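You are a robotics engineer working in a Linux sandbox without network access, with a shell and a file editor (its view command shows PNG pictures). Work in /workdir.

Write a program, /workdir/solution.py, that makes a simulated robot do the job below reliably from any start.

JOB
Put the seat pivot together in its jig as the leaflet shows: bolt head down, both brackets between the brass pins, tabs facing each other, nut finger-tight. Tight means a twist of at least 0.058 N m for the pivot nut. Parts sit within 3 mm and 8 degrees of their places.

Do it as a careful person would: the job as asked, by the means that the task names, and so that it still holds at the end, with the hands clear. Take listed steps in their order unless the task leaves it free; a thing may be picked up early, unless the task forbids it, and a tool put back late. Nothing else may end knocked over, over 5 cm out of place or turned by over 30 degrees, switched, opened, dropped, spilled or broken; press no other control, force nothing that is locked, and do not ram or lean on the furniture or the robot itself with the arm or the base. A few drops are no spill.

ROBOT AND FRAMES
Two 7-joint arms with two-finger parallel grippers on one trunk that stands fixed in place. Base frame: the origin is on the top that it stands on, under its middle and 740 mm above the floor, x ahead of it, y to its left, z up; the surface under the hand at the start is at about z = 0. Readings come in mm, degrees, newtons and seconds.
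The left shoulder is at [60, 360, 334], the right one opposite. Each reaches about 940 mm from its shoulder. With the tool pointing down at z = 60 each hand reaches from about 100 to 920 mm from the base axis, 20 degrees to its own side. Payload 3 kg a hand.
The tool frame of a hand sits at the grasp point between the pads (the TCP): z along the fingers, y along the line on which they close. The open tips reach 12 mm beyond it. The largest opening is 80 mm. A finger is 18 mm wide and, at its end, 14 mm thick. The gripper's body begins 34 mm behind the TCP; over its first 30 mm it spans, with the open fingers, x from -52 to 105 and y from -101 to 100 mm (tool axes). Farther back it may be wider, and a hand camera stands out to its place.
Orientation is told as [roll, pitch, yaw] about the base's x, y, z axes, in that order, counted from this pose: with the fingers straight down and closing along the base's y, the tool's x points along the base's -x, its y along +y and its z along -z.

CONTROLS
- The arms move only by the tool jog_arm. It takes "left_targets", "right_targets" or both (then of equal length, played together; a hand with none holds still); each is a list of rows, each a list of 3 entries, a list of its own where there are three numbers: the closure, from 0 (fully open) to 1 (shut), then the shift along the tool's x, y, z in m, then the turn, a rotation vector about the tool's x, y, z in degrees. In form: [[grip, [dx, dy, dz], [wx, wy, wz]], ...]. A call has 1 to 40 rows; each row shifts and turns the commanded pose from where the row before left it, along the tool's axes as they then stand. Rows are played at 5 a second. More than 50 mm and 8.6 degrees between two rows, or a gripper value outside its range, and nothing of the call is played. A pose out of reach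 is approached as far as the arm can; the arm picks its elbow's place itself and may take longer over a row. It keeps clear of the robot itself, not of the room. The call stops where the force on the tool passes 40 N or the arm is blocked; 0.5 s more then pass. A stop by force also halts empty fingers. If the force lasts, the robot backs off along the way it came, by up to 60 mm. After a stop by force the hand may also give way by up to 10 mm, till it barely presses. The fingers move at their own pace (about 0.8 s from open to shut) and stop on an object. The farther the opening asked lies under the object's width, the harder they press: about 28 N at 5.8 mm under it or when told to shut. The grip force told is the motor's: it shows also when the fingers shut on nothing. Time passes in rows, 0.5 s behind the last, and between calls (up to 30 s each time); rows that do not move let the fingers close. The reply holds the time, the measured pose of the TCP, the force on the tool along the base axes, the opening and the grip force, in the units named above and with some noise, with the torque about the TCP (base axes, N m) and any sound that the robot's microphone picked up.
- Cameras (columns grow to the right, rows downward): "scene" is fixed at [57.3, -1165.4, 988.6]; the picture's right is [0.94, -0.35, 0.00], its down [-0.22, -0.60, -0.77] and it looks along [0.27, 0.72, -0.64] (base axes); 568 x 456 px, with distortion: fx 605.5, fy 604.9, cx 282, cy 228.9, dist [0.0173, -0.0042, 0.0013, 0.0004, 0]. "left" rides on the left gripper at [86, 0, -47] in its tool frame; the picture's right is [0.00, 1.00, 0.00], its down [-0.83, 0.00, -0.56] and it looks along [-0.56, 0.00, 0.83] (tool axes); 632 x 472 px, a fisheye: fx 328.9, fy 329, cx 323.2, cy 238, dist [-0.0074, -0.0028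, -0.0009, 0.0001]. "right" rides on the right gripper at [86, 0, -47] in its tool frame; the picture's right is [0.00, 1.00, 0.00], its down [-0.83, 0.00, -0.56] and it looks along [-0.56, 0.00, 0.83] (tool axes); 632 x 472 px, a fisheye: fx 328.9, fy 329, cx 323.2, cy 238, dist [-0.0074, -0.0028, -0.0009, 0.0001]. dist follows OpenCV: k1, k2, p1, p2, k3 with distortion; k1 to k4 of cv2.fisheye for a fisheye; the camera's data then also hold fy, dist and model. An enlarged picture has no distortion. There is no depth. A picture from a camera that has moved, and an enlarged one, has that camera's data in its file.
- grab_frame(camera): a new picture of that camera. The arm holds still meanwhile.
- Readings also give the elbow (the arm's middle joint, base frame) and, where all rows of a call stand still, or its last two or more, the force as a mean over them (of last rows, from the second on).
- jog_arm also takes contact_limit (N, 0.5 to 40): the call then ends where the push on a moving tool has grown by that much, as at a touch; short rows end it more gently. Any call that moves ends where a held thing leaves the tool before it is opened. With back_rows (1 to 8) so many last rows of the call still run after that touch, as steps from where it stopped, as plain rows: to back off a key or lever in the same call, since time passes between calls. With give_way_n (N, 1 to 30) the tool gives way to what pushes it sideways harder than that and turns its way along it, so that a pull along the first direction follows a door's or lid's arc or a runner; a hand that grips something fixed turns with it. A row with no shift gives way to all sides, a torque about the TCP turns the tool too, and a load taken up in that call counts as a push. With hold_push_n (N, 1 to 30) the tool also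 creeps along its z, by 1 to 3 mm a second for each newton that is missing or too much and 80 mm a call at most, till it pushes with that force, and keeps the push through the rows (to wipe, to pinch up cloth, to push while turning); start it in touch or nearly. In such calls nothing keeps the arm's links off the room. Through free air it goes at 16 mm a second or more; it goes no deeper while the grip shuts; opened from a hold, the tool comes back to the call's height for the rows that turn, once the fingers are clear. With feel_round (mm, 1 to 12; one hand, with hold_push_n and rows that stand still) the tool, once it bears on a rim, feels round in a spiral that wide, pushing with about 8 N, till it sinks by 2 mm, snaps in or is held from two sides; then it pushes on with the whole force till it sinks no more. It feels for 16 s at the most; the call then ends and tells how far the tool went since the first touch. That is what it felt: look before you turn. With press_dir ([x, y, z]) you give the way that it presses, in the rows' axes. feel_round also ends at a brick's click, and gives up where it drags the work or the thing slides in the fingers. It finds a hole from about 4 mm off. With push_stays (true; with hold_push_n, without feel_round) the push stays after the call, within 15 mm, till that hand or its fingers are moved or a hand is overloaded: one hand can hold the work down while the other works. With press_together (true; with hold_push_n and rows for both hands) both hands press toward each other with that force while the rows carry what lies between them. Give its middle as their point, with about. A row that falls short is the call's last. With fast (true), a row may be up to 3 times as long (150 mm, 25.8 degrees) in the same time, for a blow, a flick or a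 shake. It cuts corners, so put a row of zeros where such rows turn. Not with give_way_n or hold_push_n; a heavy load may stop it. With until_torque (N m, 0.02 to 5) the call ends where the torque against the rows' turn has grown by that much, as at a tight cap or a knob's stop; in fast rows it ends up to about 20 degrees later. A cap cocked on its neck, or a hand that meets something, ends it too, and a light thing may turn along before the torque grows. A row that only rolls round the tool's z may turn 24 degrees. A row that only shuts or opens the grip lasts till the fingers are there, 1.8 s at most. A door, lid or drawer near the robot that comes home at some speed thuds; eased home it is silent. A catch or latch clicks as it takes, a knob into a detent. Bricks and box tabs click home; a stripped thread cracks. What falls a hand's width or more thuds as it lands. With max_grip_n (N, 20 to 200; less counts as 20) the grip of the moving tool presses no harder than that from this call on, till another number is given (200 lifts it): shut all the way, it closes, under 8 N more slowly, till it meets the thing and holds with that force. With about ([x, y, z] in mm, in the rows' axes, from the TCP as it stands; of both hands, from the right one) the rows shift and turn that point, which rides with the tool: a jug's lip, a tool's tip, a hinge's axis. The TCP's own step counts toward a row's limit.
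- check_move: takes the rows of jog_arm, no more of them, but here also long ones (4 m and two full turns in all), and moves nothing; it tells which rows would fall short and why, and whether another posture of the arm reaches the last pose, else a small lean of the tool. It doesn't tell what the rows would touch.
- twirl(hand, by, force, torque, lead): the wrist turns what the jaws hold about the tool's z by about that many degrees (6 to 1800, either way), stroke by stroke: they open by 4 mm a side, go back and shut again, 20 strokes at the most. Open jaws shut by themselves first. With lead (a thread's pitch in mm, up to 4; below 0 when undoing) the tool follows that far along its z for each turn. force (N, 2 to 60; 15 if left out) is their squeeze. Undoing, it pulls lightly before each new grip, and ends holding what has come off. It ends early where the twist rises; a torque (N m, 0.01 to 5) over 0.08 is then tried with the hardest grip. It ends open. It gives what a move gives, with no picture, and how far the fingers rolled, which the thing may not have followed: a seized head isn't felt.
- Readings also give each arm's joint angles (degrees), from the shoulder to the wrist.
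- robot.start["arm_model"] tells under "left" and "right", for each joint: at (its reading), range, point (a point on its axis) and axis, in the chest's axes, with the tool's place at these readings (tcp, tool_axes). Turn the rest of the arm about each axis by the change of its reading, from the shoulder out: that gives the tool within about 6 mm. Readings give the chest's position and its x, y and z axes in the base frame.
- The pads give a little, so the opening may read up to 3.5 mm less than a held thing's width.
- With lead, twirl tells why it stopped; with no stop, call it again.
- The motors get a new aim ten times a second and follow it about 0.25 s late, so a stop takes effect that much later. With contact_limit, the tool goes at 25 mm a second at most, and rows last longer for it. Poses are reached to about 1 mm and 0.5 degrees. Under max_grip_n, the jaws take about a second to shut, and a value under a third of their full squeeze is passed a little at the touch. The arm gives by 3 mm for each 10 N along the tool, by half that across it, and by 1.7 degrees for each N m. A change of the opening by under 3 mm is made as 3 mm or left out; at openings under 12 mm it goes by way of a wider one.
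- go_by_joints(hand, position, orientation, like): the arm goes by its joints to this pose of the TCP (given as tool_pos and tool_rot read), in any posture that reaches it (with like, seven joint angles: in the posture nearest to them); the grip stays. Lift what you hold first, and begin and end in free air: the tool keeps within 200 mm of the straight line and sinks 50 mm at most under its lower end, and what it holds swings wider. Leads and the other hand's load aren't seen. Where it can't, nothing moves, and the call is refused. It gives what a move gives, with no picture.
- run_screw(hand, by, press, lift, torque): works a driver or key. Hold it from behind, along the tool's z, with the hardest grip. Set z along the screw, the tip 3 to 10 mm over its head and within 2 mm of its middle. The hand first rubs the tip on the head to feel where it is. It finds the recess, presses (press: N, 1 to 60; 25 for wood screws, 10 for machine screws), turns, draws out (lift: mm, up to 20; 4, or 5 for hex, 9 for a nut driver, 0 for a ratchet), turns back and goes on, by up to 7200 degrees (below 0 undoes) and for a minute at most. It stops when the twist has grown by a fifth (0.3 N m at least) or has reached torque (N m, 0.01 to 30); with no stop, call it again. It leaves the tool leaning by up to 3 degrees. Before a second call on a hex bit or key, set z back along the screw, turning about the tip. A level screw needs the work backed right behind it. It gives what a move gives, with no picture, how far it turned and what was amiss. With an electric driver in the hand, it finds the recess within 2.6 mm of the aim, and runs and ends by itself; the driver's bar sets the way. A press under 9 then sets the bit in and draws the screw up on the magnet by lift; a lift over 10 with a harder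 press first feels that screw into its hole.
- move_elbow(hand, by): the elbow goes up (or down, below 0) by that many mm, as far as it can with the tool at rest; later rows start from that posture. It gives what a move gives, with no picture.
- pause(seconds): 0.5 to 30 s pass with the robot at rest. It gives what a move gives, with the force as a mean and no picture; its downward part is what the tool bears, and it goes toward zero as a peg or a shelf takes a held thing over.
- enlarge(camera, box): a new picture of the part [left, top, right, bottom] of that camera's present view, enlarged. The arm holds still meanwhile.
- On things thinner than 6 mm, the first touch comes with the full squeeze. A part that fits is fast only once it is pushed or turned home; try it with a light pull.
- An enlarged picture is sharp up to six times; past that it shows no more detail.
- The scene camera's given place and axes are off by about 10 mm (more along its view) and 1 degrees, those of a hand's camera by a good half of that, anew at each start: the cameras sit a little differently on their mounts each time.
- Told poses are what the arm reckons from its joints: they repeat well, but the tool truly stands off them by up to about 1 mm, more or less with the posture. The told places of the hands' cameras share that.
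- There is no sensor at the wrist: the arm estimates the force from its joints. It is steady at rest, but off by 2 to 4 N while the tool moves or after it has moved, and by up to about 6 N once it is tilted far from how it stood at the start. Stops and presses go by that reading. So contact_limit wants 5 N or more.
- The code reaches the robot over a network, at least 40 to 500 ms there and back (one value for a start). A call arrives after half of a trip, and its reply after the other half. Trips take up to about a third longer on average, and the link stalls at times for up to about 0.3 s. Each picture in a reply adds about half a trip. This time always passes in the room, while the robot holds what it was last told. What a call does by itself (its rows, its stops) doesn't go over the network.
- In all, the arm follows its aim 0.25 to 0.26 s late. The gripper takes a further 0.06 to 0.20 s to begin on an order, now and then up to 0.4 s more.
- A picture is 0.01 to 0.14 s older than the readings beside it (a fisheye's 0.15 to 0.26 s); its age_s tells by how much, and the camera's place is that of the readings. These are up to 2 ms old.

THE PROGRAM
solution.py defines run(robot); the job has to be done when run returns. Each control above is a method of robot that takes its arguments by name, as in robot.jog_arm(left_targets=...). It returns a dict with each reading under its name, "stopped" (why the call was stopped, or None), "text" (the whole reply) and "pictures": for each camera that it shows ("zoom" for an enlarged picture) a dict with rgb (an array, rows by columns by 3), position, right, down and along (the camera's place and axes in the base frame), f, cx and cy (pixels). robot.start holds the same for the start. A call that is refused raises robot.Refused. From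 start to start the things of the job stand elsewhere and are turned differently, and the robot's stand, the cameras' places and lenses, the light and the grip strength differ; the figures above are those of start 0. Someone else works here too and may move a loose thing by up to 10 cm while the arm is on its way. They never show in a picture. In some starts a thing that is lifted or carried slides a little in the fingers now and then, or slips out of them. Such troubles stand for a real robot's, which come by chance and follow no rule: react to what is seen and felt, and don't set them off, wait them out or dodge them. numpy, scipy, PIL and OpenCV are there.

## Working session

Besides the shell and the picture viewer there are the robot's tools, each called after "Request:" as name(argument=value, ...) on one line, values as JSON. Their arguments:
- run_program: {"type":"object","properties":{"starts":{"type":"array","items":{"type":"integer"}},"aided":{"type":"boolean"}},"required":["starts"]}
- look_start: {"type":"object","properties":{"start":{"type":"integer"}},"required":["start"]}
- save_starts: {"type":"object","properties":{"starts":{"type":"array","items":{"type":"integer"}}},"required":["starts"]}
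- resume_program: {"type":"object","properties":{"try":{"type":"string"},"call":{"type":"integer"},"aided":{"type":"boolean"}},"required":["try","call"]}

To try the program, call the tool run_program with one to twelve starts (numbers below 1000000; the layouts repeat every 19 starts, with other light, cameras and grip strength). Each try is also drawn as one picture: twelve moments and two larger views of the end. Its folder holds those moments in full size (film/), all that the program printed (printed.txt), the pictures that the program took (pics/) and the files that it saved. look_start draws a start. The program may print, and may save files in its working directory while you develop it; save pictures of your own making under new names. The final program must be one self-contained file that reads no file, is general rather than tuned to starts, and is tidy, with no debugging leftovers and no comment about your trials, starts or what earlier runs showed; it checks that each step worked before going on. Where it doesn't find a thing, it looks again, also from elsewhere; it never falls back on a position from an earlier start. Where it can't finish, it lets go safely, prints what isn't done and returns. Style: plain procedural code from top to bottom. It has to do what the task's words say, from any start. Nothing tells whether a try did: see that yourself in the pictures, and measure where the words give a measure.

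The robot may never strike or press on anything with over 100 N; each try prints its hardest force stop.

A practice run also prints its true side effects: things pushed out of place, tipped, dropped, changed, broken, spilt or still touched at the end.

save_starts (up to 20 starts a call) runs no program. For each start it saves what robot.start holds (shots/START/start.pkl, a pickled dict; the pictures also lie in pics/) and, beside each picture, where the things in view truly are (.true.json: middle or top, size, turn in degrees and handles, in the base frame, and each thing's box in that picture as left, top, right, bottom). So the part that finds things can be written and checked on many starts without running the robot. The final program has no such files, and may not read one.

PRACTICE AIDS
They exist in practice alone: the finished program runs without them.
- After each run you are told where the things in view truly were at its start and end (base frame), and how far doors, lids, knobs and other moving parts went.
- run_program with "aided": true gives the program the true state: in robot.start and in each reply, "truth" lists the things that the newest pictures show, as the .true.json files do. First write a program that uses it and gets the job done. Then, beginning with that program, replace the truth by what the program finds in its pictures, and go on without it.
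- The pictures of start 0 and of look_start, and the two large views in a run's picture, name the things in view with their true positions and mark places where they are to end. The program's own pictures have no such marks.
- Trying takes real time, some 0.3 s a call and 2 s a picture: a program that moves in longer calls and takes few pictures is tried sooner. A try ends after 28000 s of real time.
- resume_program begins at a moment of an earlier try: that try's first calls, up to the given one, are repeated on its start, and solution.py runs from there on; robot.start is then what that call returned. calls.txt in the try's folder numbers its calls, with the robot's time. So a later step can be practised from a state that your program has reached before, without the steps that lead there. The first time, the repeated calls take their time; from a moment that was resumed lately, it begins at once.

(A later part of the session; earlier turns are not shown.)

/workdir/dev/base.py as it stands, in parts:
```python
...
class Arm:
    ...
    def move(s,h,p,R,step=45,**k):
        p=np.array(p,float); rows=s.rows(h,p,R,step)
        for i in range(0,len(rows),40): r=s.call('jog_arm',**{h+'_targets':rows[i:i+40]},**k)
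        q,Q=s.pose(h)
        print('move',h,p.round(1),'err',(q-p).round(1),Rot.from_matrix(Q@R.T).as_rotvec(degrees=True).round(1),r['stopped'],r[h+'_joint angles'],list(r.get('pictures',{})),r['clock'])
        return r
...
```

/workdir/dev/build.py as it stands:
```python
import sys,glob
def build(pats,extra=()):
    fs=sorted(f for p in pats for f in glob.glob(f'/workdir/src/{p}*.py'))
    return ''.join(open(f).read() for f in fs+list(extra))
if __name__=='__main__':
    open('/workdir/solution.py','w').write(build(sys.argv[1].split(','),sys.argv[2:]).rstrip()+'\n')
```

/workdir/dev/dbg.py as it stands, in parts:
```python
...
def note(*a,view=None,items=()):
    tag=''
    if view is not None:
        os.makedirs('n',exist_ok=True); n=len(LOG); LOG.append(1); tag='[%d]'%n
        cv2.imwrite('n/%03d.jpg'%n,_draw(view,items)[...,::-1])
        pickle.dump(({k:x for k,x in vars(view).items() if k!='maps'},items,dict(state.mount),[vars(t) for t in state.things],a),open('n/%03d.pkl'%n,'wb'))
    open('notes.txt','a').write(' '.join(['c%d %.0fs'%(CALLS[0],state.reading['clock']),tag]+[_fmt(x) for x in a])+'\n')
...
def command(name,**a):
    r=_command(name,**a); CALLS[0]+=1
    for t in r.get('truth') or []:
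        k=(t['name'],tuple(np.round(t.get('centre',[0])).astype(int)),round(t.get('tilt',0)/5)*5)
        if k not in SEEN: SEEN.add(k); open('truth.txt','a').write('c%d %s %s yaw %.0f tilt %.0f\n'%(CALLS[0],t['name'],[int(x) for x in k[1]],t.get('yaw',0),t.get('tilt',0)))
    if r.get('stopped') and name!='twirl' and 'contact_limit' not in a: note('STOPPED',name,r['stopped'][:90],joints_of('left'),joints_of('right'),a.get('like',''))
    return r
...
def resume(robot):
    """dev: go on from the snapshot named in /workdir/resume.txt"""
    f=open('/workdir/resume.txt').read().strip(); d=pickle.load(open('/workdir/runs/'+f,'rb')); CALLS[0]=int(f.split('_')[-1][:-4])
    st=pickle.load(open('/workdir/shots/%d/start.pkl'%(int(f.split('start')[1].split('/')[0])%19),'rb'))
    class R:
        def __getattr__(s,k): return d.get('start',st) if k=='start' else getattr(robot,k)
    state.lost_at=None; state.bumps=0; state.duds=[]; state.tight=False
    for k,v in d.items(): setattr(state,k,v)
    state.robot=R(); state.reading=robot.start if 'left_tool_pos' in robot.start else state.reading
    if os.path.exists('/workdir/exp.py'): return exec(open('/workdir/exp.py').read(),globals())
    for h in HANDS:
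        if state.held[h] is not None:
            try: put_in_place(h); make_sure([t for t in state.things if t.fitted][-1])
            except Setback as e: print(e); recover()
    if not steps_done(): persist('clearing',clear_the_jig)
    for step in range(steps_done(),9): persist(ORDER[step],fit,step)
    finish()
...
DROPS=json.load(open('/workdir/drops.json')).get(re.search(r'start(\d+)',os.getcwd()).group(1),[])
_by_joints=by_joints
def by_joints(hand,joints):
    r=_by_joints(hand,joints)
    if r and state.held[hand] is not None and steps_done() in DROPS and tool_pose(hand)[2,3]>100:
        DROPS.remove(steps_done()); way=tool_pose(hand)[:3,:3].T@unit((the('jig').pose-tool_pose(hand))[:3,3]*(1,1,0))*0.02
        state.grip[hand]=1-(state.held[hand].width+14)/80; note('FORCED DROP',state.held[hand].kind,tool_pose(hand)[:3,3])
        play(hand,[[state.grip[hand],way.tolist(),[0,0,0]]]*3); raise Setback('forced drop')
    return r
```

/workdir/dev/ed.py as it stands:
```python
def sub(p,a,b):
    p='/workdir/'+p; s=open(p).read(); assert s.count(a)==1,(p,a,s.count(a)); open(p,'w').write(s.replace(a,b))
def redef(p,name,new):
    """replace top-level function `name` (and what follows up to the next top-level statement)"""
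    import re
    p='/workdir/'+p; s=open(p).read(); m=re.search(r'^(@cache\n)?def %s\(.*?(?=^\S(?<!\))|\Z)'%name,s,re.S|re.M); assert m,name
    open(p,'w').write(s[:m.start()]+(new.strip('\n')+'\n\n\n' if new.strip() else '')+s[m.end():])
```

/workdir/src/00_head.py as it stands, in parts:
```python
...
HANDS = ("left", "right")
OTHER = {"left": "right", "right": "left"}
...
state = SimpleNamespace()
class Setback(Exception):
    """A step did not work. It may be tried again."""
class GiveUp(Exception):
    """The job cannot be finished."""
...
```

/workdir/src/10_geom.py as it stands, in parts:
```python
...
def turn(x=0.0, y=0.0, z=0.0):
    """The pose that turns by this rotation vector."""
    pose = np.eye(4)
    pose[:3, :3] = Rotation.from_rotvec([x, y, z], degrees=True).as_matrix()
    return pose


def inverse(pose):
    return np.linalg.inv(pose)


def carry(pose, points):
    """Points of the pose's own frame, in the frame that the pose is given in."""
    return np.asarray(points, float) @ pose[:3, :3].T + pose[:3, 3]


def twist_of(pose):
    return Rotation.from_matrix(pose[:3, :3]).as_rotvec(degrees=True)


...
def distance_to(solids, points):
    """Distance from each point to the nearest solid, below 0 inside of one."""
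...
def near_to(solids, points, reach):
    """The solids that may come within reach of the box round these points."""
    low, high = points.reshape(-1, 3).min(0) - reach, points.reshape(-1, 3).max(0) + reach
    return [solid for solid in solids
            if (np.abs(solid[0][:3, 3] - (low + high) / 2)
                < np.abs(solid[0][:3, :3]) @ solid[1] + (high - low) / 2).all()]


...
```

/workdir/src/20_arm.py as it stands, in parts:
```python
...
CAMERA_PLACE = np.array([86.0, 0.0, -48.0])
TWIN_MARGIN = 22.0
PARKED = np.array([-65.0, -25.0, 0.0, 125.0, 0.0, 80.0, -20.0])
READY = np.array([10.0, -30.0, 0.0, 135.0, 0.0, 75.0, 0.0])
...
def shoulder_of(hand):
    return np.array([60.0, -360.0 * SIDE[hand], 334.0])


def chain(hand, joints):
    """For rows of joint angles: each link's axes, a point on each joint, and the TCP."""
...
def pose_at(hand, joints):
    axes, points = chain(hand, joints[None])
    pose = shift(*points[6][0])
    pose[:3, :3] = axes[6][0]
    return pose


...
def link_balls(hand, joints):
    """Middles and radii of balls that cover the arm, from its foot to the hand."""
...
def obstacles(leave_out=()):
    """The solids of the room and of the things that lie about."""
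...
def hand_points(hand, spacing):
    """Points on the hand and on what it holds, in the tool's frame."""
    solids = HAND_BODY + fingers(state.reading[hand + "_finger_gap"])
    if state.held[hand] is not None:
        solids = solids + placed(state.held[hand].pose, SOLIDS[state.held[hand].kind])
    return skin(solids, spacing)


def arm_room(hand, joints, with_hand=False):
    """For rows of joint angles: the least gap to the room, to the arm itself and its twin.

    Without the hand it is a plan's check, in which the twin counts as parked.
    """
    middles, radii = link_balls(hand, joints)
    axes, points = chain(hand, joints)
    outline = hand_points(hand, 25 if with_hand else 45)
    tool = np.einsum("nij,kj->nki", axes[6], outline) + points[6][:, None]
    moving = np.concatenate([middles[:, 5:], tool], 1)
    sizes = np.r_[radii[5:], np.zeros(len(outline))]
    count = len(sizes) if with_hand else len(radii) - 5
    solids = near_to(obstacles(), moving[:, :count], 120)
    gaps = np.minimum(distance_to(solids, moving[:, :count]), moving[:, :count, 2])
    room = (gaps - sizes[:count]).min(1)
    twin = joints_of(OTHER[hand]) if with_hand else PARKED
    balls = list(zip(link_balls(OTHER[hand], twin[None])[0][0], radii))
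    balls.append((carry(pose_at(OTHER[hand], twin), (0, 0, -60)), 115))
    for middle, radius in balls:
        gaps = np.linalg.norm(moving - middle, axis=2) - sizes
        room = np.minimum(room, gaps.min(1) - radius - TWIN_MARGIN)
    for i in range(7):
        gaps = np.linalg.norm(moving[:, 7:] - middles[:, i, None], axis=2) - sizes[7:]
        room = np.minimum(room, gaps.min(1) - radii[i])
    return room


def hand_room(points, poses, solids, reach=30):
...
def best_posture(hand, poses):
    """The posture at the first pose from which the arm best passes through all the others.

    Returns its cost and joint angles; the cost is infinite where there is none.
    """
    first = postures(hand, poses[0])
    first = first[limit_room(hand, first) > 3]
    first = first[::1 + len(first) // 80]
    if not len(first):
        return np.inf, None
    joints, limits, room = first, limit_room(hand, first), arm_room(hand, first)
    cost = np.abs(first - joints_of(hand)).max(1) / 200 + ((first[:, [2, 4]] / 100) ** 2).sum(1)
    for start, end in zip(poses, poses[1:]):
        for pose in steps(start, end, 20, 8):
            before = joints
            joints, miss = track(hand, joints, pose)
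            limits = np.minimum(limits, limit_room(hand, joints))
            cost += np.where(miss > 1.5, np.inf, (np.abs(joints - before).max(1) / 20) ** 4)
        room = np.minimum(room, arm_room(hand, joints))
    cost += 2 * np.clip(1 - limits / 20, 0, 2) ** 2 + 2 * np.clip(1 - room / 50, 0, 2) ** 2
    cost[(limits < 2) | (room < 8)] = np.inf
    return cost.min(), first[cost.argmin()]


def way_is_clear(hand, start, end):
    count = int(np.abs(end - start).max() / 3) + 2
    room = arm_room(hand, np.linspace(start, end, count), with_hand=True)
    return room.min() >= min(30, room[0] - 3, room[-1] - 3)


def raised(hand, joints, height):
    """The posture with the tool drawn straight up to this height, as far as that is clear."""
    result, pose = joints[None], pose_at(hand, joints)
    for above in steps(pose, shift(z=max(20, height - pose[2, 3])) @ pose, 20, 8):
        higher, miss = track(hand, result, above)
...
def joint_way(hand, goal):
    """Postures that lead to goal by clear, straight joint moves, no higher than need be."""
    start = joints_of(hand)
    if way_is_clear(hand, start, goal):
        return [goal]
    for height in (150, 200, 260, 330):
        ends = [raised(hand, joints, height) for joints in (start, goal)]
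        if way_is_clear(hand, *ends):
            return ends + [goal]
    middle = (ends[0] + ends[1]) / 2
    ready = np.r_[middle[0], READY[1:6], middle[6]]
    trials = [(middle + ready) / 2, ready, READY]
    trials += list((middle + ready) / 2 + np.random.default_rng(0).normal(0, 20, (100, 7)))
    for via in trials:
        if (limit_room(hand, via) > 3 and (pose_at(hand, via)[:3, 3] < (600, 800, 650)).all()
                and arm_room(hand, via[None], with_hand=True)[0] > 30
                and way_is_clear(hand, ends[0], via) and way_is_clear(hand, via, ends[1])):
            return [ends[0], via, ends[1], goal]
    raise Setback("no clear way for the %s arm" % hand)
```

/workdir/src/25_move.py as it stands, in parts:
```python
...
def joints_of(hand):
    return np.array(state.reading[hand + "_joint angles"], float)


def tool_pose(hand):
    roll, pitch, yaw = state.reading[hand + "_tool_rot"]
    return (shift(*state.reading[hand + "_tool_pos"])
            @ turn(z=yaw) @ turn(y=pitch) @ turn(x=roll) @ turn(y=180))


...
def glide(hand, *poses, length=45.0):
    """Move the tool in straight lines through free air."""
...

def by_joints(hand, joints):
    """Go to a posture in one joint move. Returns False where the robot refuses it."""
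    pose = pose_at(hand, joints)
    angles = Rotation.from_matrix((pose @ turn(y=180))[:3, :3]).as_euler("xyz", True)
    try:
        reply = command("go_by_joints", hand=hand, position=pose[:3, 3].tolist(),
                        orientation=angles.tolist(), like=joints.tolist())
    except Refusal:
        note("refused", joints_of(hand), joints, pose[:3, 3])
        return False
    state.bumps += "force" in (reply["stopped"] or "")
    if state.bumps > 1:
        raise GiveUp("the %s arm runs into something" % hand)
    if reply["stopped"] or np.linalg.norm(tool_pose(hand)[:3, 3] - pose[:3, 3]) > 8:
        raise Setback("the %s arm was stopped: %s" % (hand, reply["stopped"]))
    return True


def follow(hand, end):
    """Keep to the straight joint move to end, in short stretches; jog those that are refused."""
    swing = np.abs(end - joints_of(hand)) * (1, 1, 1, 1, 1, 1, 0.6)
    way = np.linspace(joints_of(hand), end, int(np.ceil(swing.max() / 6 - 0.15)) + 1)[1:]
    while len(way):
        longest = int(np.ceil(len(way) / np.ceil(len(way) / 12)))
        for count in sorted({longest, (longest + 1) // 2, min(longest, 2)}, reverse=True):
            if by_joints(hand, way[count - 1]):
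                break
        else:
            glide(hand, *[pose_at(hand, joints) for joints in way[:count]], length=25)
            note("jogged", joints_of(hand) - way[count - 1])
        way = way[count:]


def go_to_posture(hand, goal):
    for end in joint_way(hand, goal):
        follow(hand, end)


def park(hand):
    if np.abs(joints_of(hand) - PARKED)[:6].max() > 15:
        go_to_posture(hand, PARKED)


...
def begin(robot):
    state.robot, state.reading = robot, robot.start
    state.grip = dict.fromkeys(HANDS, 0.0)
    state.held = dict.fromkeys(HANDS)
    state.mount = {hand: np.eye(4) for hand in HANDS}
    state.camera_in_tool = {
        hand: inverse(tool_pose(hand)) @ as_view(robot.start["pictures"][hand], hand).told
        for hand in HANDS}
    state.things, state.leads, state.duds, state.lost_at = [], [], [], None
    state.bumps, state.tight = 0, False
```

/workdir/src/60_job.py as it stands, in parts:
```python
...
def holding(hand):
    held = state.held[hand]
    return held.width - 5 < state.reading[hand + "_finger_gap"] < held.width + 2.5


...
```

```bash
cd /workdir && cat dev/ed.py && cat > dev/e1.py <<'E'
from ed import *
A='/workdir/src/20_arm.py'; M='/workdir/src/25_move.py'
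sub(A,'TWIN_MARGIN = 22.0\n','TWIN_MARGIN, TWIN_BERTH = 22.0, 145.0\n')
redef(A,'arm_room','''def arm_room(hand, joints, with_hand=False):
    """For rows of joint angles, three least gaps: to the room, to the robot itself, and to the
    berth round the twin arm's foot in which the robot is apt to refuse joint moves.

    Without the hand it is a plan's check, in which the twin counts as parked.
    """
    middles, radii = link_balls(hand, joints)
    axes, points = chain(hand, joints)
    outline = hand_points(hand, 25 if with_hand else 45)
    tool = np.einsum("nij,kj->nki", axes[6], outline) + points[6][:, None]
    moving = np.concatenate([middles[:, 5:], tool], 1)
    sizes = np.r_[radii[5:], np.zeros(len(outline))]
    count = len(sizes) if with_hand else len(radii) - 5
    solids = near_to(obstacles(), moving[:, :count], 120)
    to_room = np.minimum(distance_to(solids, moving[:, :count]), moving[:, :count, 2]) - sizes[:count]
    twin = joints_of(OTHER[hand]) if with_hand else PARKED
    balls = list(zip(link_balls(OTHER[hand], twin[None])[0][0], radii))
    balls.append((carry(pose_at(OTHER[hand], twin), (0, 0, -60)), 115))
    to_robot = [np.linalg.norm(moving - middle, axis=2) - sizes - radius - TWIN_MARGIN
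                for middle, radius in balls]
    to_robot += [np.linalg.norm(moving[:, 7:] - middles[:, i, None], axis=2) - sizes[7:] - radii[i]
                 for i in range(7)]
    to_foot = moving - shoulder_of(OTHER[hand])
    to_foot[..., 2] = np.maximum(to_foot[..., 2] - 120, 0)
    to_berth = np.linalg.norm(to_foot, axis=2) - sizes - TWIN_BERTH
    return np.c_[to_room.min(1), np.hstack(to_robot).min(1), to_berth.min(1)]
''')
sub(A,'''    cost += 2 * np.clip(1 - limits / 20, 0, 2) ** 2 + 2 * np.clip(1 - room / 50, 0, 2) ** 2
''','''    room, berth = room[:, :2].min(1), room[:, 2]
    cost += 2 * np.clip(1 - limits / 20, 0, 2) ** 2 + 2 * np.clip(1 - room / 50, 0, 2) ** 2
    cost += 3 * np.clip(1 - berth / 40, 0, 1.6) ** 2
    for failed in state.unreached[hand]:
        cost += 6 * (np.abs(first - failed) < (15, 15, 25, 15, 25, 15, 30)).all(1)
''')
redef(A,'way_is_clear','''def way_is_clear(hand, start, end):
    """Whether a straight joint move keeps its distance; near a tight end it may keep less."""
    way = np.linspace(start, end, int(np.abs(end - start).max() / 3) + 2)
    room, places = arm_room(hand, way, with_hand=True), chain(hand, way)[1][6]
    wanted = np.full(room.shape, 30.0)
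    for i in (0, -1):
        away = np.maximum(np.linalg.norm(places - places[i], axis=1) - 80, 0)
        wanted = np.minimum(wanted, room[i] - (3, 5, 12) + np.outer(away, (0.25, 0.1, 0)))
    return (room >= wanted).all()
''')
sub(A,'arm_room(hand, via[None], with_hand=True)[0] > 30','arm_room(hand, via[None], with_hand=True).min() > 30')
redef(M,'by_joints','''def by_joints(hand, joints):
    """Go to a posture in one joint move. Returns False where the robot refuses it."""
    pose, before = pose_at(hand, joints), joints_of(hand)
    angles = Rotation.from_matrix((pose @ turn(y=180))[:3, :3]).as_euler("xyz", True)
    try:
        stopped = command("go_by_joints", hand=hand, position=pose[:3, 3].tolist(),
                          orientation=angles.tolist(), like=joints.tolist())["stopped"] or ""
    except Refusal:
        note("refused", joints_of(hand), joints, pose[:3, 3], arm_room(hand, joints[None], True)[0])
        return False
    if "force" in stopped or "blocked" in stopped:
        state.bumps += 1
        if state.bumps > 3:
            raise GiveUp("the %s arm runs into something" % hand)
        by_joints(hand, before)
    if stopped or np.linalg.norm(tool_pose(hand)[:3, 3] - pose[:3, 3]) > 8:
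        raise Setback("the %s arm was stopped: %s" % (hand, stopped))
    return True
''')
redef(M,'follow','''def follow(hand, end):
    """Keep to the straight joint move to end, in stretches. One that is refused is jogged, if
    it is a short last one or does not lead towards the twin arm."""
    swing = np.abs(end - joints_of(hand)) * (1, 1, 1, 1, 1, 1, 0.6)
    way = np.linspace(joints_of(hand), end, int(np.ceil(swing.max() / 6 - 0.15)) + 1)[1:]
    while len(way):
        longest = int(np.ceil(len(way) / np.ceil(len(way) / 12)))
        for count in sorted({longest, (longest + 1) // 2, min(longest, 2)}, reverse=True):
            if by_joints(hand, way[count - 1]):
                break
        else:
            rest = inverse(tool_pose(hand)) @ pose_at(hand, end)
            now, then = arm_room(hand, np.array([joints_of(hand), way[count - 1]]), True)[:, 2]
            if np.linalg.norm(rest[:3, 3]) < 160 and np.linalg.norm(twist_of(rest)) < 20:
                count = len(way)
            elif then < min(50, now - 3):
                raise Setback("the %s arm may not go there" % hand)
            glide(hand, *[pose_at(hand, joints) for joints in way[:count]], length=25)
            note("jogged", joints_of(hand) - way[count - 1])
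        way = way[count:]
''')
redef(M,'go_to_posture','''def go_to_posture(hand, goal):
    try:
        for end in joint_way(hand, goal):
            follow(hand, end)
    except Setback:
        if state.held[hand] is None or holding(hand):
            state.unreached[hand].append(goal)
        raise
''')
sub(M,'''    state.held = dict.fromkeys(HANDS)
''','''    state.held = dict.fromkeys(HANDS)
    state.unreached = {hand: [] for hand in HANDS}
''')
sub('/workdir/dev/dbg.py','state.lost_at=None; state.bumps=0;','state.unreached={h:[] for h in HANDS}; state.lost_at=None; state.bumps=0;')
E
cd dev && python3 e1.py && grep -n "arm_room" ../src/*.py | cut -c1-140; cat t_plan.py
```

```text
def sub(p,a,b):
    p='/workdir/'+p; s=open(p).read(); assert s.count(a)==1,(p,a,s.count(a)); open(p,'w').write(s.replace(a,b))
def redef(p,name,new):
    """replace top-level function `name` (and what follows up to the next top-level statement)"""
    import re
    p='/workdir/'+p; s=open(p).read(); m=re.search(r'^(@cache\n)?def %s\(.*?(?=^\S(?<!\))|\Z)'%name,s,re.S|re.M); assert m,name
    open(p,'w').write(s[:m.start()]+(new.strip('\n')+'\n\n\n' if new.strip() else '')+s[m.end():])
from env import *
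import env; env.note=lambda *a:LAST.append(a[1]); LAST=[]
def truth_things(i):
    L,T=rough_log(i); th=pickle.load(open(f'cache/things{i}.pkl','rb')); state.things=[t for t in th if t.kind in FIXED+BRACKETS+('bolt',)]
    for t in T:
        k=t['name'].split()[-1]
        if k in SMALL:
            c=t['centre']; lev=level_at(*c[:2]); lying=t['tilt']>45
            if lying:
                m=[x for x in th if x.kind==k and np.linalg.norm(x.pose[:2,3]-c[:2])<8]; a=np.degrees(np.arctan2(*m[0].pose[1::-1,2])) if m else yaw_of(the('board').pose)
                add_thing(k,shift(*c[:2],RADIUS[k])@turn(z=a)@turn(y=90))
            else: add_thing(k,shift(*c[:2],lev+HEIGHT[k]/2)@turn(z=t['yaw']))
    for h in HANDS: state.reading[h+'_joint angles']=READY
if __name__=='__main__':
  for i in map(int,sys.argv[1:]):
    truth_things(i); out=[]; t0=time.time()
    for t in list(state.things):
        if t.kind in SMALL and np.linalg.norm((t.pose-the("jig").pose)[:2,3])<260 and hemmed_in_later(t):
            p=plan_grasp(t,False); out.append('ASIDE %s %s'%(t.kind,p and round(p.cost,1)))
            if p:
                forget(t); state.held[p.hand]=SimpleNamespace(kind=t.kind,width=p.width,pose=inverse(p.poses[1])@t.pose,taken_at=p.poses[1],taken_from=t.pose)
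                q=easiest(p.hand,ways_to_set_down(p.hand))[1]; n=add_thing(t.kind,q[1]@state.held[p.hand].pose); state.held[p.hand]=None; out.append(str(n.pose[:3,3].round())); state.things.insert(4,state.things.pop())
    for k in ORDER:
        if not loose(k): out.append('-'); add_thing(k,seat_of(k)).fitted=True; continue
        t=loose(k)[0]; t1=time.time(); p=plan_grasp(t,True)
        if p:
            G=inverse(t.pose)@p.poses[1]
            out.append('%s:%s%.1f/%d%s'%(k[:2],p.hand[0],p.cost,180-tilt_of(p.poses[1]),G[:3,3].round().astype(int).tolist() if k in BRACKETS else '')+('!' if p.opening-p.width<7 else '')+('(%ds)'%(time.time()-t1) if time.time()-t1>8 else ''))
        else: out.append(k[:2]+':NONE')
        t.pose=seat_of(k); t.fitted=True
    print(i,' '.join(out).replace(', ',','),round(time.time()-t0),flush=True)Traceback (most recent call last):
  File "/workdir/dev/e1.py", line 3, in <module>
    sub(A,'TWIN_MARGIN = 22.0\n','TWIN_MARGIN, TWIN_BERTH = 22.0, 145.0\n')
    ~~~^^^^^^^^^^^^^^^^^^^^^^^^^^^^^^^^^^^^^^^^^^^^^^^^^^^^^^^^^^^^^^^^^^^^
  File "/workdir/dev/ed.py", line 2, in sub
    p='/workdir/'+p; s=open(p).read(); assert s.count(a)==1,(p,a,s.count(a)); open(p,'w').write(s.replace(a,b))
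                       ~~~~^^^
FileNotFoundError: [Errno 2] No such file or directory: '/workdir//workdir/src/20_arm.py'
```

```bash
cd /workdir && sed -i "s#^A='/workdir/src/20_arm.py'; M='/workdir/src/25_move.py'#A='src/20_arm.py'; M='src/25_move.py'#; s#'/workdir/dev/dbg.py'#'dev/dbg.py'#" dev/e1.py && grep -c TWIN_BERTH src/20_arm.py; cd dev && python3 e1.py; grep -n "arm_room" ../src/*.py | cut -c1-140; nproc
```

```text
0
../src/20_arm.py:147:def arm_room(hand, joints, with_hand=False):
../src/20_arm.py:191:    joints, limits, room = first, limit_room(hand, first), arm_room(hand, first)
../src/20_arm.py:199:        room = np.minimum(room, arm_room(hand, joints))
../src/20_arm.py:212:    room, places = arm_room(hand, way, with_hand=True), chain(hand, way)[1][6]
../src/20_arm.py:246:                and arm_room(hand, via[None], with_hand=True).min() > 30
../src/25_move.py:66:        note("refused", joints_of(hand), joints, pose[:3, 3], arm_room(hand, joints[None], True)[0])
../src/25_move.py:90:            now, then = arm_room(hand, np.array([joints_of(hand), way[count - 1]]), True)[:, 2]
2
```

```bash
cd /workdir && python3 dev/build.py 0,1,2,3,4,5,6 dev/dbg.py && cd dev && timeout 500 python3 t_plan.py 8 10 2>&1 | tail -5
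```

```text
8 bo:l1.2/0 lo:r2.9/16[31,75,15] wa:l1.9/0 sp:l1.6/0 tu:r1.8/0 sp:r1.6/0 wa:l0.8/0 up:r1.9/14[49,53,4] nu:l0.6/0 13
10 bo:l1.7/0 lo:l2.5/8[33,72,10] wa:r2.0/0 sp:r1.8/0 tu:r2.6/0 sp:l0.9/0 wa:r1.6/0 up:r1.8/10[33,72,-10] nu:l0.6/0 11
```

Request:
run_program(starts=[8,1,11,12,13,14,15,16,17,18,2], aided=true)

```text
start 8: the program ran to its end; ended at 567 s after 284 calls; force stops 0; side effects: none; picture: runs/028_start8/film.png
truly, at the start (base frame, mm): pivot bolt middle [327.0, 118.0, 58.0], turned -60.0 degrees; lower hinge bracket middle [333.0, -399.0, 36.0], turned -94.0 degrees; leather pivot washer middle [287.0, 95.0, 18.0], turned -60.0 degrees; pivot spacer middle [241.0, -171.0, 6.0], turned 10.0 degrees; pivot tube middle [388.0, -142.0, 34.0], turned 124.0 degrees; pivot spacer middle [475.0, -119.0, 6.0], turned -55.0 degrees; leather pivot washer middle [314.0, 47.0, 18.0], turned -60.0 degrees; upper hinge bracket middle [352.0, -608.0, 6.0], turned 152.0 degrees; pivot nut middle [395.0, 7.0, 13.0], turned -60.0 degrees; leaflet middle [618.0, -166.0, 133.0], turned -96.0 degrees; hardware board middle [347.0, 43.0, 15.0], turned -60.0 degrees
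truly, at the end (base frame, mm): pivot bolt middle [359.0, -104.0, 11.0], turned -52.0 degrees; lower hinge bracket middle [333.0, -399.0, 36.0], turned -94.0 degrees; leather pivot washer middle [286.0, 95.0, 18.0], turned -60.0 degrees; pivot spacer middle [241.0, -171.0, 6.0], turned 10.0 degrees; pivot tube middle [388.0, -142.0, 34.0], turned 124.0 degrees; pivot spacer middle [475.0, -119.0, 6.0], turned -55.0 degrees; leather pivot washer middle [314.0, 47.0, 18.0], turned -60.0 degrees; upper hinge bracket middle [352.0, -608.0, 6.0], turned 152.0 degrees; pivot nut middle [395.0, 7.0, 13.0], turned -60.0 degrees; bracket rest middle [318.0, -468.0, 21.0], turned -94.0 degrees
CRASH

start 1: the program ran to its end; ended at 978 s after 496 calls; force stops 0; side effects: none; picture: runs/028_start1/film.png
truly, at the start (base frame, mm): pivot bolt middle [345.0, 169.0, 58.0], turned -116.0 degrees; lower hinge bracket middle [246.0, -337.0, 36.0], turned -107.0 degrees; leather pivot washer middle [303.0, 189.0, 18.0], turned -116.0 degrees; pivot spacer middle [241.0, 311.0, 6.0], turned 7.0 degrees; pivot tube middle [144.0, -134.0, 24.0], turned -67.0 degrees; pivot spacer middle [186.0, -79.0, 6.0], turned -89.0 degrees; leather pivot washer middle [280.0, 140.0, 18.0], turned -116.0 degrees; upper hinge bracket middle [189.0, -561.0, 4.0], turned 49.0 degrees; pivot nut middle [187.0, -136.0, 5.0], turned 7.0 degrees; leaflet middle [487.0, -266.0, 133.0], turned -92.0 degrees; hardware board middle [294.0, 110.0, 15.0], turned -116.0 degrees
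truly, at the end (base frame, mm): pivot bolt middle [270.0, -130.0, 61.0], turned 148.0 degrees; lower hinge bracket middle [308.0, -163.0, 32.0], turned -90.0 degrees; leather pivot washer middle [270.0, -130.0, 97.0], turned -162.0 degrees; pivot spacer middle [270.0, -130.0, 30.0], turned 99.0 degrees; pivot tube middle [270.0, -130.0, 60.0], turned -70.0 degrees; pivot spacer middle [270.0, -130.0, 89.0], turned -73.0 degrees; leather pivot washer middle [270.0, -130.0, 23.0], turned -27.0 degrees; upper hinge bracket middle [307.0, -163.0, 88.0], turned -91.0 degrees; pivot nut middle [270.0, -130.0, 108.0], turned 20.0 degrees
The seat pivot is assembled and its nut is tight.

start 11: the program ran to its end; ended at 949 s after 441 calls; force stops 0; side effects: none; picture: runs/028_start11/film.png
truly, at the start (base frame, mm): pivot bolt middle [406.0, 190.0, 58.0], turned -89.0 degrees; lower hinge bracket middle [429.0, -387.0, 36.0], turned -72.0 degrees; leather pivot washer middle [360.0, 190.0, 18.0], turned -89.0 degrees; pivot spacer middle [393.0, 292.0, 6.0], turned 129.0 degrees; pivot tube middle [188.0, 164.0, 24.0], turned 40.0 degrees; pivot spacer middle [334.0, -148.0, 16.0], turned 147.0 degrees; leather pivot washer middle [361.0, 135.0, 18.0], turned -89.0 degrees; upper hinge bracket middle [489.0, -514.0, 26.0], turned -103.0 degrees; pivot nut middle [273.0, -58.0, 5.0], turned -156.0 degrees; leaflet middle [626.0, -78.0, 133.0], turned -100.0 degrees; hardware board middle [387.0, 115.0, 15.0], turned -89.0 degrees
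truly, at the end (base frame, mm): pivot bolt middle [370.0, -130.0, 61.0], turned -151.0 degrees; lower hinge bracket middle [408.0, -162.0, 32.0], turned -89.0 degrees; leather pivot washer middle [370.0, -130.0, 23.0], turned -152.0 degrees; pivot spacer middle [370.0, -130.0, 30.0], turned -175.0 degrees; pivot tube middle [370.0, -130.0, 60.0], turned 25.0 degrees; pivot spacer middle [370.0, -130.0, 89.0], turned -21.0 degrees; leather pivot washer middle [370.0, -130.0, 97.0], turned -29.0 degrees; upper hinge bracket middle [408.0, -163.0, 88.0], turned -90.0 degrees; pivot nut middle [370.0, -130.0, 108.0], turned 136.0 degrees
The seat pivot is assembled and its nut is tight.

start 12: the program ran to its end; ended at 587 s after 308 calls; force stops 0; side effects: none; picture: runs/028_start12/film.png
truly, at the start (base frame, mm): pivot bolt middle [318.0, 221.0, 58.0], turned -59.0 degrees; lower hinge bracket middle [233.0, -251.0, 36.0], turned -68.0 degrees; leather pivot washer middle [279.0, 198.0, 18.0], turned -59.0 degrees; pivot spacer middle [419.0, -271.0, 6.0], turned 57.0 degrees; pivot tube middle [212.0, -147.0, 24.0], turned 133.0 degrees; pivot spacer middle [286.0, -145.0, 6.0], turned -38.0 degrees; leather pivot washer middle [307.0, 151.0, 18.0], turned -59.0 degrees; upper hinge bracket middle [282.0, -371.0, 31.0], turned -68.0 degrees; pivot nut middle [279.0, -66.0, 5.0], turned 146.0 degrees; leaflet middle [611.0, -97.0, 133.0], turned -81.0 degrees
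truly, at the end (base frame, mm): pivot bolt middle [337.0, -34.0, 5.0], turned 67.0 degrees; lower hinge bracket middle [233.0, -251.0, 36.0], turned -68.0 degrees; leather pivot washer middle [279.0, 198.0, 18.0], turned -59.0 degrees; pivot spacer middle [419.0, -271.0, 6.0], turned 57.0 degrees; pivot tube middle [212.0, -147.0, 24.0], turned 133.0 degrees; pivot spacer middle [286.0, -145.0, 6.0], turned -38.0 degrees; leather pivot washer middle [307.0, 151.0, 18.0], turned -59.0 degrees; upper hinge bracket middle [282.0, -371.0, 31.0], turned -68.0 degrees; pivot nut middle [279.0, -66.0, 5.0], turned 146.0 degrees; bracket rest middle [250.0, -319.0, 21.0], turned -68.0 degrees
CRASH

start 13: the program ran to its end; ended at 822 s after 446 calls; force stops 0; side effects: none; picture: runs/028_start13/film.png
truly, at the start (base frame, mm): pivot bolt middle [370.0, 229.0, 58.0], turned -94.0 degrees; lower hinge bracket middle [309.0, -346.0, 36.0], turned -64.0 degrees; leather pivot washer middle [324.0, 232.0, 18.0], turned -94.0 degrees; pivot spacer middle [307.0, -186.0, 6.0], turned -61.0 degrees; pivot tube middle [198.0, 19.0, 24.0], turned -60.0 degrees; pivot spacer middle [435.0, 66.0, 6.0], turned 148.0 degrees; leather pivot washer middle [320.0, 177.0, 18.0], turned -94.0 degrees; upper hinge bracket middle [393.0, -510.0, 7.0], turned 34.0 degrees; pivot nut middle [285.0, -35.0, 5.0], turned 11.0 degrees; leaflet middle [570.0, -182.0, 133.0], turned -87.0 degrees; hardware board middle [345.0, 156.0, 15.0], turned -94.0 degrees
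truly, at the end (base frame, mm): pivot bolt middle [370.0, -130.0, 61.0], turned -152.0 degrees; lower hinge bracket middle [408.0, -162.0, 32.0], turned -89.0 degrees; leather pivot washer middle [370.0, -130.0, 23.0], turned -39.0 degrees; pivot spacer middle [370.0, -130.0, 30.0], turned -110.0 degrees; pivot tube middle [370.0, -130.0, 60.0], turned -7.0 degrees; pivot spacer middle [370.0, -130.0, 89.0], turned -156.0 degrees; leather pivot washer middle [370.0, -130.0, 97.0], turned -160.0 degrees; upper hinge bracket middle [407.0, -163.0, 88.0], turned -91.0 degrees; pivot nut middle [370.0, -130.0, 108.0], turned -43.0 degrees
The seat pivot is assembled and its nut is tight.

start 14: the program ran to its end; ended at 710 s after 417 calls; force stops 0; side effects: none; picture: runs/028_start14/film.png
truly, at the start (base frame, mm): pivot bolt middle [340.0, 145.0, 58.0], turned -90.0 degrees; lower hinge bracket middle [402.0, -374.0, 36.0], turned -90.0 degrees; leather pivot washer middle [294.0, 145.0, 18.0], turned -90.0 degrees; pivot spacer middle [209.0, -17.0, 6.0], turned 94.0 degrees; pivot tube middle [370.0, -90.0, 24.0], turned 171.0 degrees; pivot spacer middle [437.0, -69.0, 6.0], turned 105.0 degrees; leather pivot washer middle [294.0, 90.0, 18.0], turned -90.0 degrees; upper hinge bracket middle [434.0, -548.0, 4.0], turned -47.0 degrees; pivot nut middle [344.0, 15.0, 13.0], turned -90.0 degrees; leaflet middle [595.0, -174.0, 133.0], turned -92.0 degrees
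truly, at the end (base frame, mm): pivot bolt middle [320.0, -180.0, 61.0], turned -151.0 degrees; lower hinge bracket middle [358.0, -212.0, 32.0], turned -89.0 degrees; leather pivot washer middle [321.0, -180.0, 97.0], turned -46.0 degrees; pivot spacer middle [320.0, -180.0, 30.0], turned 33.0 degrees; pivot tube middle [320.0, -180.0, 60.0], turned 108.0 degrees; pivot spacer middle [321.0, -180.0, 89.0], turned 44.0 degrees; leather pivot washer middle [320.0, -180.0, 23.0], turned -161.0 degrees; upper hinge bracket middle [358.0, -213.0, 88.0], turned -90.0 degrees; pivot nut middle [320.0, -180.0, 108.0], turned -159.0 degrees
The seat pivot is assembled and its nut is tight.

start 15: the program ran to its end; ended at 929 s after 534 calls; force stops 0; side effects: none; picture: runs/028_start15/film.png
truly, at the start (base frame, mm): pivot bolt middle [280.0, 138.0, 58.0], turned -122.0 degrees; lower hinge bracket middle [372.0, -399.0, 36.0], turned -76.0 degrees; leather pivot washer middle [242.0, 163.0, 18.0], turned -122.0 degrees; pivot spacer middle [181.0, -322.0, 6.0], turned -70.0 degrees; pivot tube middle [251.0, 239.0, 24.0], turned 134.0 degrees; pivot spacer middle [234.0, -112.0, 6.0], turned 153.0 degrees; leather pivot washer middle [212.0, 116.0, 18.0], turned -122.0 degrees; upper hinge bracket middle [386.0, -583.0, 5.0], turned -121.0 degrees; pivot nut middle [214.0, 26.0, 13.0], turned -122.0 degrees; leaflet middle [524.0, -85.0, 133.0], turned -89.0 degrees
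truly, at the end (base frame, mm): pivot bolt middle [320.0, -180.0, 61.0], turned 150.0 degrees; lower hinge bracket middle [358.0, -213.0, 32.0], turned -90.0 degrees; leather pivot washer middle [242.0, 163.0, 18.0], turned -123.0 degrees; pivot spacer middle [181.0, -322.0, 6.0], turned -70.0 degrees; pivot tube middle [320.0, -180.0, 60.0], turned -164.0 degrees; pivot spacer middle [320.0, -180.0, 30.0], turned -152.0 degrees; leather pivot washer middle [320.0, -180.0, 23.0], turned -167.0 degrees; upper hinge bracket middle [386.0, -583.0, 5.0], turned -121.0 degrees; pivot nut middle [214.0, 26.0, 13.0], turned -123.0 degrees; bracket rest middle [379.0, -469.0, 21.0], turned -76.0 degrees; leaflet middle [524.0, -85.0, 133.0], turned -89.0 degrees
CRASH

start 16: the program ran to its end; ended at 758 s after 435 calls; force stops 0; side effects: none; picture: runs/028_start16/film.png
truly, at the start (base frame, mm): pivot bolt middle [390.0, 195.0, 58.0], turned -90.0 degrees; lower hinge bracket middle [314.0, -353.0, 36.0], turned -61.0 degrees; leather pivot washer middle [344.0, 195.0, 18.0], turned -90.0 degrees; pivot spacer middle [411.0, 258.0, 6.0], turned 179.0 degrees; pivot tube middle [251.0, 259.0, 24.0], turned -132.0 degrees; pivot spacer middle [450.0, -29.0, 6.0], turned 23.0 degrees; leather pivot washer middle [344.0, 140.0, 18.0], turned -90.0 degrees; upper hinge bracket middle [429.0, -491.0, 7.0], turned -68.0 degrees; pivot nut middle [281.0, -23.0, 5.0], turned -34.0 degrees; leaflet middle [610.0, -34.0, 133.0], turned -93.0 degrees; hardware board middle [370.0, 120.0, 15.0], turned -90.0 degrees
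truly, at the end (base frame, mm): pivot bolt middle [370.0, -130.0, 61.0], turned -152.0 degrees; lower hinge bracket middle [408.0, -162.0, 32.0], turned -89.0 degrees; leather pivot washer middle [370.0, -130.0, 23.0], turned -164.0 degrees; pivot spacer middle [370.0, -130.0, 30.0], turned -178.0 degrees; pivot tube middle [370.0, -130.0, 60.0], turned 148.0 degrees; pivot spacer middle [370.0, -130.0, 89.0], turned -36.0 degrees; leather pivot washer middle [370.0, -130.0, 97.0], turned -30.0 degrees; upper hinge bracket middle [407.0, -163.0, 88.0], turned -91.0 degrees; pivot nut middle [370.0, -130.0, 108.0], turned -39.0 degrees
The seat pivot is assembled and its nut is tight.

start 17: the program ran to its end; ended at 691 s after 407 calls; force stops 0; side effects: none; picture: runs/028_start17/film.png
truly, at the start (base frame, mm): pivot bolt middle [322.0, 180.0, 58.0], turned -78.0 degrees; lower hinge bracket middle [371.0, -406.0, 36.0], turned -63.0 degrees; leather pivot washer middle [277.0, 171.0, 18.0], turned -78.0 degrees; pivot spacer middle [449.0, -14.0, 6.0], turned 49.0 degrees; pivot tube middle [426.0, 89.0, 24.0], turned -47.0 degrees; pivot spacer middle [546.0, 86.0, 6.0], turned 115.0 degrees; leather pivot washer middle [289.0, 117.0, 18.0], turned -78.0 degrees; upper hinge bracket middle [430.0, -521.0, 31.0], turned -63.0 degrees; pivot nut middle [283.0, -186.0, 5.0], turned 19.0 degrees; leaflet middle [627.0, -206.0, 133.0], turned -92.0 degrees
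truly, at the end (base frame, mm): pivot bolt middle [370.0, -180.0, 61.0], turned -152.0 degrees; lower hinge bracket middle [408.0, -212.0, 32.0], turned -89.0 degrees; leather pivot washer middle [370.0, -180.0, 23.0], turned -154.0 degrees; pivot spacer middle [370.0, -180.0, 30.0], turned 3.0 degrees; pivot tube middle [370.0, -180.0, 60.0], turned -124.0 degrees; pivot spacer middle [370.0, -180.0, 89.0], turned -175.0 degrees; leather pivot washer middle [370.0, -180.0, 97.0], turned -138.0 degrees; upper hinge bracket middle [408.0, -213.0, 88.0], turned -90.0 degrees; pivot nut middle [370.0, -180.0, 108.0], turned -39.0 degrees
The seat pivot is assembled and its nut is tight.

start 18: the program ran to its end; ended at 869 s after 454 calls; force stops 0; side effects: none; picture: runs/028_start18/film.png
truly, at the start (base frame, mm): pivot bolt middle [366.0, 197.0, 58.0], turned -89.0 degrees; lower hinge bracket middle [247.0, -334.0, 36.0], turned -56.0 degrees; leather pivot washer middle [320.0, 197.0, 18.0], turned -89.0 degrees; pivot spacer middle [358.0, -97.0, 16.0], turned 7.0 degrees; pivot tube middle [211.0, 172.0, 24.0], turned -73.0 degrees; pivot spacer middle [430.0, -23.0, 6.0], turned 120.0 degrees; leather pivot washer middle [321.0, 142.0, 18.0], turned -89.0 degrees; upper hinge bracket middle [288.0, -451.0, 23.0], turned 53.0 degrees; pivot nut middle [333.0, -34.0, 5.0], turned 39.0 degrees; leaflet middle [591.0, -249.0, 133.0], turned -82.0 degrees; hardware board middle [347.0, 122.0, 15.0], turned -89.0 degrees
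truly, at the end (base frame, mm): pivot bolt middle [370.0, -130.0, 61.0], turned -152.0 degrees; lower hinge bracket middle [408.0, -162.0, 32.0], turned -89.0 degrees; leather pivot washer middle [370.0, -130.0, 97.0], turned -36.0 degrees; pivot spacer middle [370.0, -130.0, 89.0], turned 109.0 degrees; pivot tube middle [370.0, -130.0, 60.0], turned 135.0 degrees; pivot spacer middle [370.0, -130.0, 30.0], turned -177.0 degrees; leather pivot washer middle [370.0, -130.0, 23.0], turned -29.0 degrees; upper hinge bracket middle [407.0, -163.0, 88.0], turned -91.0 degrees; pivot nut middle [370.0, -130.0, 108.0], turned 83.0 degrees
The seat pivot is assembled and its nut is tight.

start 2: the program ran to its end; ended at 964 s after 549 calls; force stops 0; side effects: none; picture: runs/028_start2/film.png
truly, at the start (base frame, mm): pivot bolt middle [240.0, 185.0, 58.0], turned -63.0 degrees; lower hinge bracket middle [307.0, -368.0, 36.0], turned -103.0 degrees; leather pivot washer middle [199.0, 164.0, 18.0], turned -63.0 degrees; pivot spacer middle [310.0, 97.0, 14.0], turned 8.0 degrees; pivot tube middle [432.0, -191.0, 11.0], turned -87.0 degrees; pivot spacer middle [392.0, 38.0, 6.0], turned 79.0 degrees; leather pivot washer middle [224.0, 115.0, 18.0], turned -63.0 degrees; upper hinge bracket middle [285.0, -521.0, 10.0], turned 118.0 degrees; pivot nut middle [409.0, -27.0, 5.0], turned -131.0 degrees; leaflet middle [586.0, -179.0, 133.0], turned -89.0 degrees
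truly, at the end (base frame, mm): pivot bolt middle [320.0, -130.0, 61.0], turned 29.0 degrees; lower hinge bracket middle [358.0, -162.0, 32.0], turned -89.0 degrees; leather pivot washer middle [320.0, -130.0, 23.0], turned 6.0 degrees; pivot spacer middle [320.0, -130.0, 89.0], turned -52.0 degrees; pivot tube middle [320.0, -130.0, 60.0], turned -132.0 degrees; pivot spacer middle [320.0, -130.0, 30.0], turned 140.0 degrees; leather pivot washer middle [320.0, -130.0, 97.0], turned -137.0 degrees; upper hinge bracket middle [357.0, -163.0, 88.0], turned -90.0 degrees; pivot nut middle [320.0, -130.0, 108.0], turned 141.0 degrees
The seat pivot is assembled and its nut is tight.
```

```bash
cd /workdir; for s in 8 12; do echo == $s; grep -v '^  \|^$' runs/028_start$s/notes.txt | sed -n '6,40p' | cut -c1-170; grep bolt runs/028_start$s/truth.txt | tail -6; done
```

```text
== 8
c68 93s  ===== fit bolt cpu 73 real 426
c74 132s [0] bolt 0.57 [326.32 118.17 108.61]
c74 132s  grasp cost 1.03
c78 137s [1] before grasp bolt 0.71 [0.21 0.06 0.09]
c82 143s  at grasp [-0.17  0.07 -0.29]
c86 147s [2] held bolt 0.61 [ 0.23  0.14 -0.2 ] [-0.4   0.17 -0.35] 7.80
c86 147s  ===== put left cpu 75 real 473
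c88 152s  STOPPED go_by_joints stopped (left hand): the held thing left the tool; the commanded pose is now the measured  [ 48.6  21.6  12.3 110.2  -5.7  48.5 -25.8] [-63
c88 152s  PRINT Setback with the bolt: the left arm was stopped: stopped (left hand): the held thing left the tool; the commanded pose is now the measured one
c97 168s [3] around
c97 168s  ===== fit bolt cpu 81 real 509
c103 180s [4] bolt [0.58] [387.05 -63.66   4.5 ] 98.22
c103 180s  grasp cost inf
c103 180s  grasp cost inf
c103 180s  PRINT Setback with the bolt: there is no way to grasp the bolt
c103 180s  ===== fit bolt cpu 82 real 523
c109 191s [5] bolt 0.05 [326.71 117.91 108.36]
c112 195s [6] around
c120 214s [7] bolt [0.28] [385.99  75.89   7.98] 90.36
c129 231s [8] bolt [0.29] [358.28 -77.61   3.29] 92.70
c140 251s [9] bolt [0.27] [380.01  87.98   4.41] 90.27
c140 251s  PRINT Looking for the bolt again
c169 319s [10] bolt [0.28] [ 444.91 -119.06    5.47] 89.55
c172 324s [11] around
c180 338s [12] bolt [0.29] [ 446.67 -258.15   -5.63] 91.74
c188 347s [13] bolt [0.28] [ 601.66 -370.18    3.35] 91.04
c197 365s [14] bolt [0.27] [364.46 111.65   8.59] 90.09
c197 365s  PRINT Could not look at a bolt: no place to look from
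c197 365s  PRINT Looking for the bolt again
c216 391s  PRINT Could not look at a bolt: no place to look from
c222 429s [15] bolt [0.32] [439.1  -28.09  -2.49] 89.79
c222 429s  PRINT Could not look at a bolt: no place to look from
c228 439s [16] bolt [0.31] [439.68 -28.56  -0.89] 88.33
c228 439s  PRINT Could not look at a bolt: no place to look from
c228 439s  PRINT Looking for the bolt again
c1 pivot bolt [327, 118, 58] yaw -60 tilt 0
c84 pivot bolt [326, 118, 103] yaw -60 tilt 0
c87 pivot bolt [325, 118, 165] yaw -61 tilt 0
c88 pivot bolt [363, -99, 38] yaw -97 tilt 135
c89 pivot bolt [359, -104, 11] yaw -52 tilt 99
== 12
c68 97s  ===== fit bolt cpu 66 real 392
c72 134s [0] bolt 0.56 [317.71 221.73 108.16]
c72 134s  grasp cost 1.17
c76 138s [1] before grasp bolt 0.64 [0.11 0.08 0.07]
c80 144s  at grasp [0.52 0.1  0.12]
c84 148s [2] held bolt 0.69 [-0.02  0.54 -0.4 ] [-0.48  0.39 -0.14] 7.90
c84 148s  ===== put right cpu 68 real 443
c85 152s  STOPPED go_by_joints stopped (right hand): the held thing left the tool; the commanded pose is now the measured [-62.8 -25.   -1.7 124.9  -0.8  80.1 -19.3] [ 67
c85 152s  PRINT Setback with the bolt: the right arm was stopped: stopped (right hand): the held thing left the tool; the commanded pose is now the measured one
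c90 159s [3] around
c90 159s  ===== fit bolt cpu 74 real 470
c96 173s [4] bolt [0.46] [290.98 -14.37   1.59] 92.71
c96 173s  grasp cost inf
c96 173s  grasp cost inf
c96 173s  PRINT Setback with the bolt: there is no way to grasp the bolt
c96 173s  ===== fit bolt cpu 76 real 483
c99 178s [5] bolt 0.06 [319.09 220.26 108.29]
c102 182s [6] around
c110 198s [7] bolt [0.28] [316.23 263.42  -3.04] 89.93
c123 221s [8] bolt [0.33] [433.9   76.49  -2.19] 89.69
c137 248s [9] bolt [0.3] [323.38 260.44   8.44] 88.42
c147 266s [10] bolt [0.28] [327.63 267.29   4.18] 94.37
c147 266s  PRINT Looking for the bolt again
c172 328s [11] bolt [0.45] [290.98 -14.45   2.33] 92.40
c172 328s  grasp cost inf
c172 328s  grasp cost inf
c172 328s  PRINT Setback with the bolt: there is no way to grasp the bolt
c172 328s  ===== fit bolt cpu 177 real 908
c180 339s [12] bolt [0.04] [ 559.43 -415.9     1.34] 90.04
c180 339s  PRINT Could not look at a bolt: no place to look from
c187 351s [13] bolt [0.35] [ 344.81 -409.81   -3.72] 89.22
c197 373s [14] bolt [0.32] [ 346.36 -115.71  -11.13] 89.78
c206 390s [15] bolt [0.31] [337.99  49.51   6.68] 91.35
c214 404s [16] bolt [0.07] [ 618.21 -376.53   -2.55] 90.97
c214 404s  PRINT Looking for the bolt again
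c1 pivot bolt [318, 221, 58] yaw -59 tilt 0
c81 pivot bolt [318, 222, 58] yaw -59 tilt 0
c82 pivot bolt [318, 222, 103] yaw -60 tilt 0
c85 pivot bolt [339, -30, 6] yaw 66 tilt 92
c86 pivot bolt [337, -34, 5] yaw 67 tilt 92
```

```bash
cd /workdir && for s in 1 11 13 14 16 17 18 2; do echo == $s $(grep -c refused runs/028_start$s/notes.txt) $(grep -c jogged runs/028_start$s/notes.txt); grep "PRINT\|STOPPED" runs/028_start$s/notes.txt | cut -c1-130 | grep -v "seat pivot"; done
```

```text
== 1 11 2
c128 232s  PRINT Setback with the lower bracket: the left hand did not get there: None
c152 304s  PRINT Setback with the lower bracket: the left hand did not get there: None
== 11 0 0
c72 160s  PRINT Moving the spacer to a better place
== 13 17 2
c106 174s  PRINT Trying another view: the left hand did not get there: None
c111 186s  PRINT Trying another view: the left hand did not get there: None
c111 186s  PRINT Trying another view: the left arm may not go there
== 14 0 0
== 16 9 0
c106 163s  PRINT Trying another view: the left hand did not get there: None
c112 173s  PRINT Trying another view: the left hand did not get there: None
c112 173s  PRINT Trying another view: the left arm may not go there
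== 17 0 0
== 18 8 0
c71 131s  PRINT Moving the spacer to a better place
c126 211s  PRINT Trying another view: the left arm may not go there
c130 220s  PRINT Trying another view: the left arm may not go there
== 2 35 4
c74 140s  PRINT Moving the tube to a better place
c136 232s  PRINT Trying another view: the left hand did not get there: None
c151 268s  STOPPED jog_arm stopped in row 3 (left hand): the arm was blocked; the commanded pose is now the measured  [  59.4   61
c151 268s  PRINT Trying another view: the left hand did not get there: stopped in row 3 (left hand): the arm was blocked; the comm
c153 270s  PRINT Trying another view: the left hand did not get there: None
c153 270s  PRINT Trying another view: the left arm may not go there
c159 286s  PRINT Trying another view: the left hand did not get there: None
c159 286s  PRINT Could not look at a lower bracket: no place to look from
c161 290s  PRINT Trying another view: the left hand did not get there: None
c176 326s  PRINT Trying another view: the left hand did not get there: None
c176 326s  PRINT Trying another view: the left arm may not go there
c176 326s  PRINT Trying another view: the left arm may not go there
c208 371s  PRINT The lower bracket did not go in; aiming anew
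c222 386s  PRINT The lower bracket did not go in; aiming anew
```

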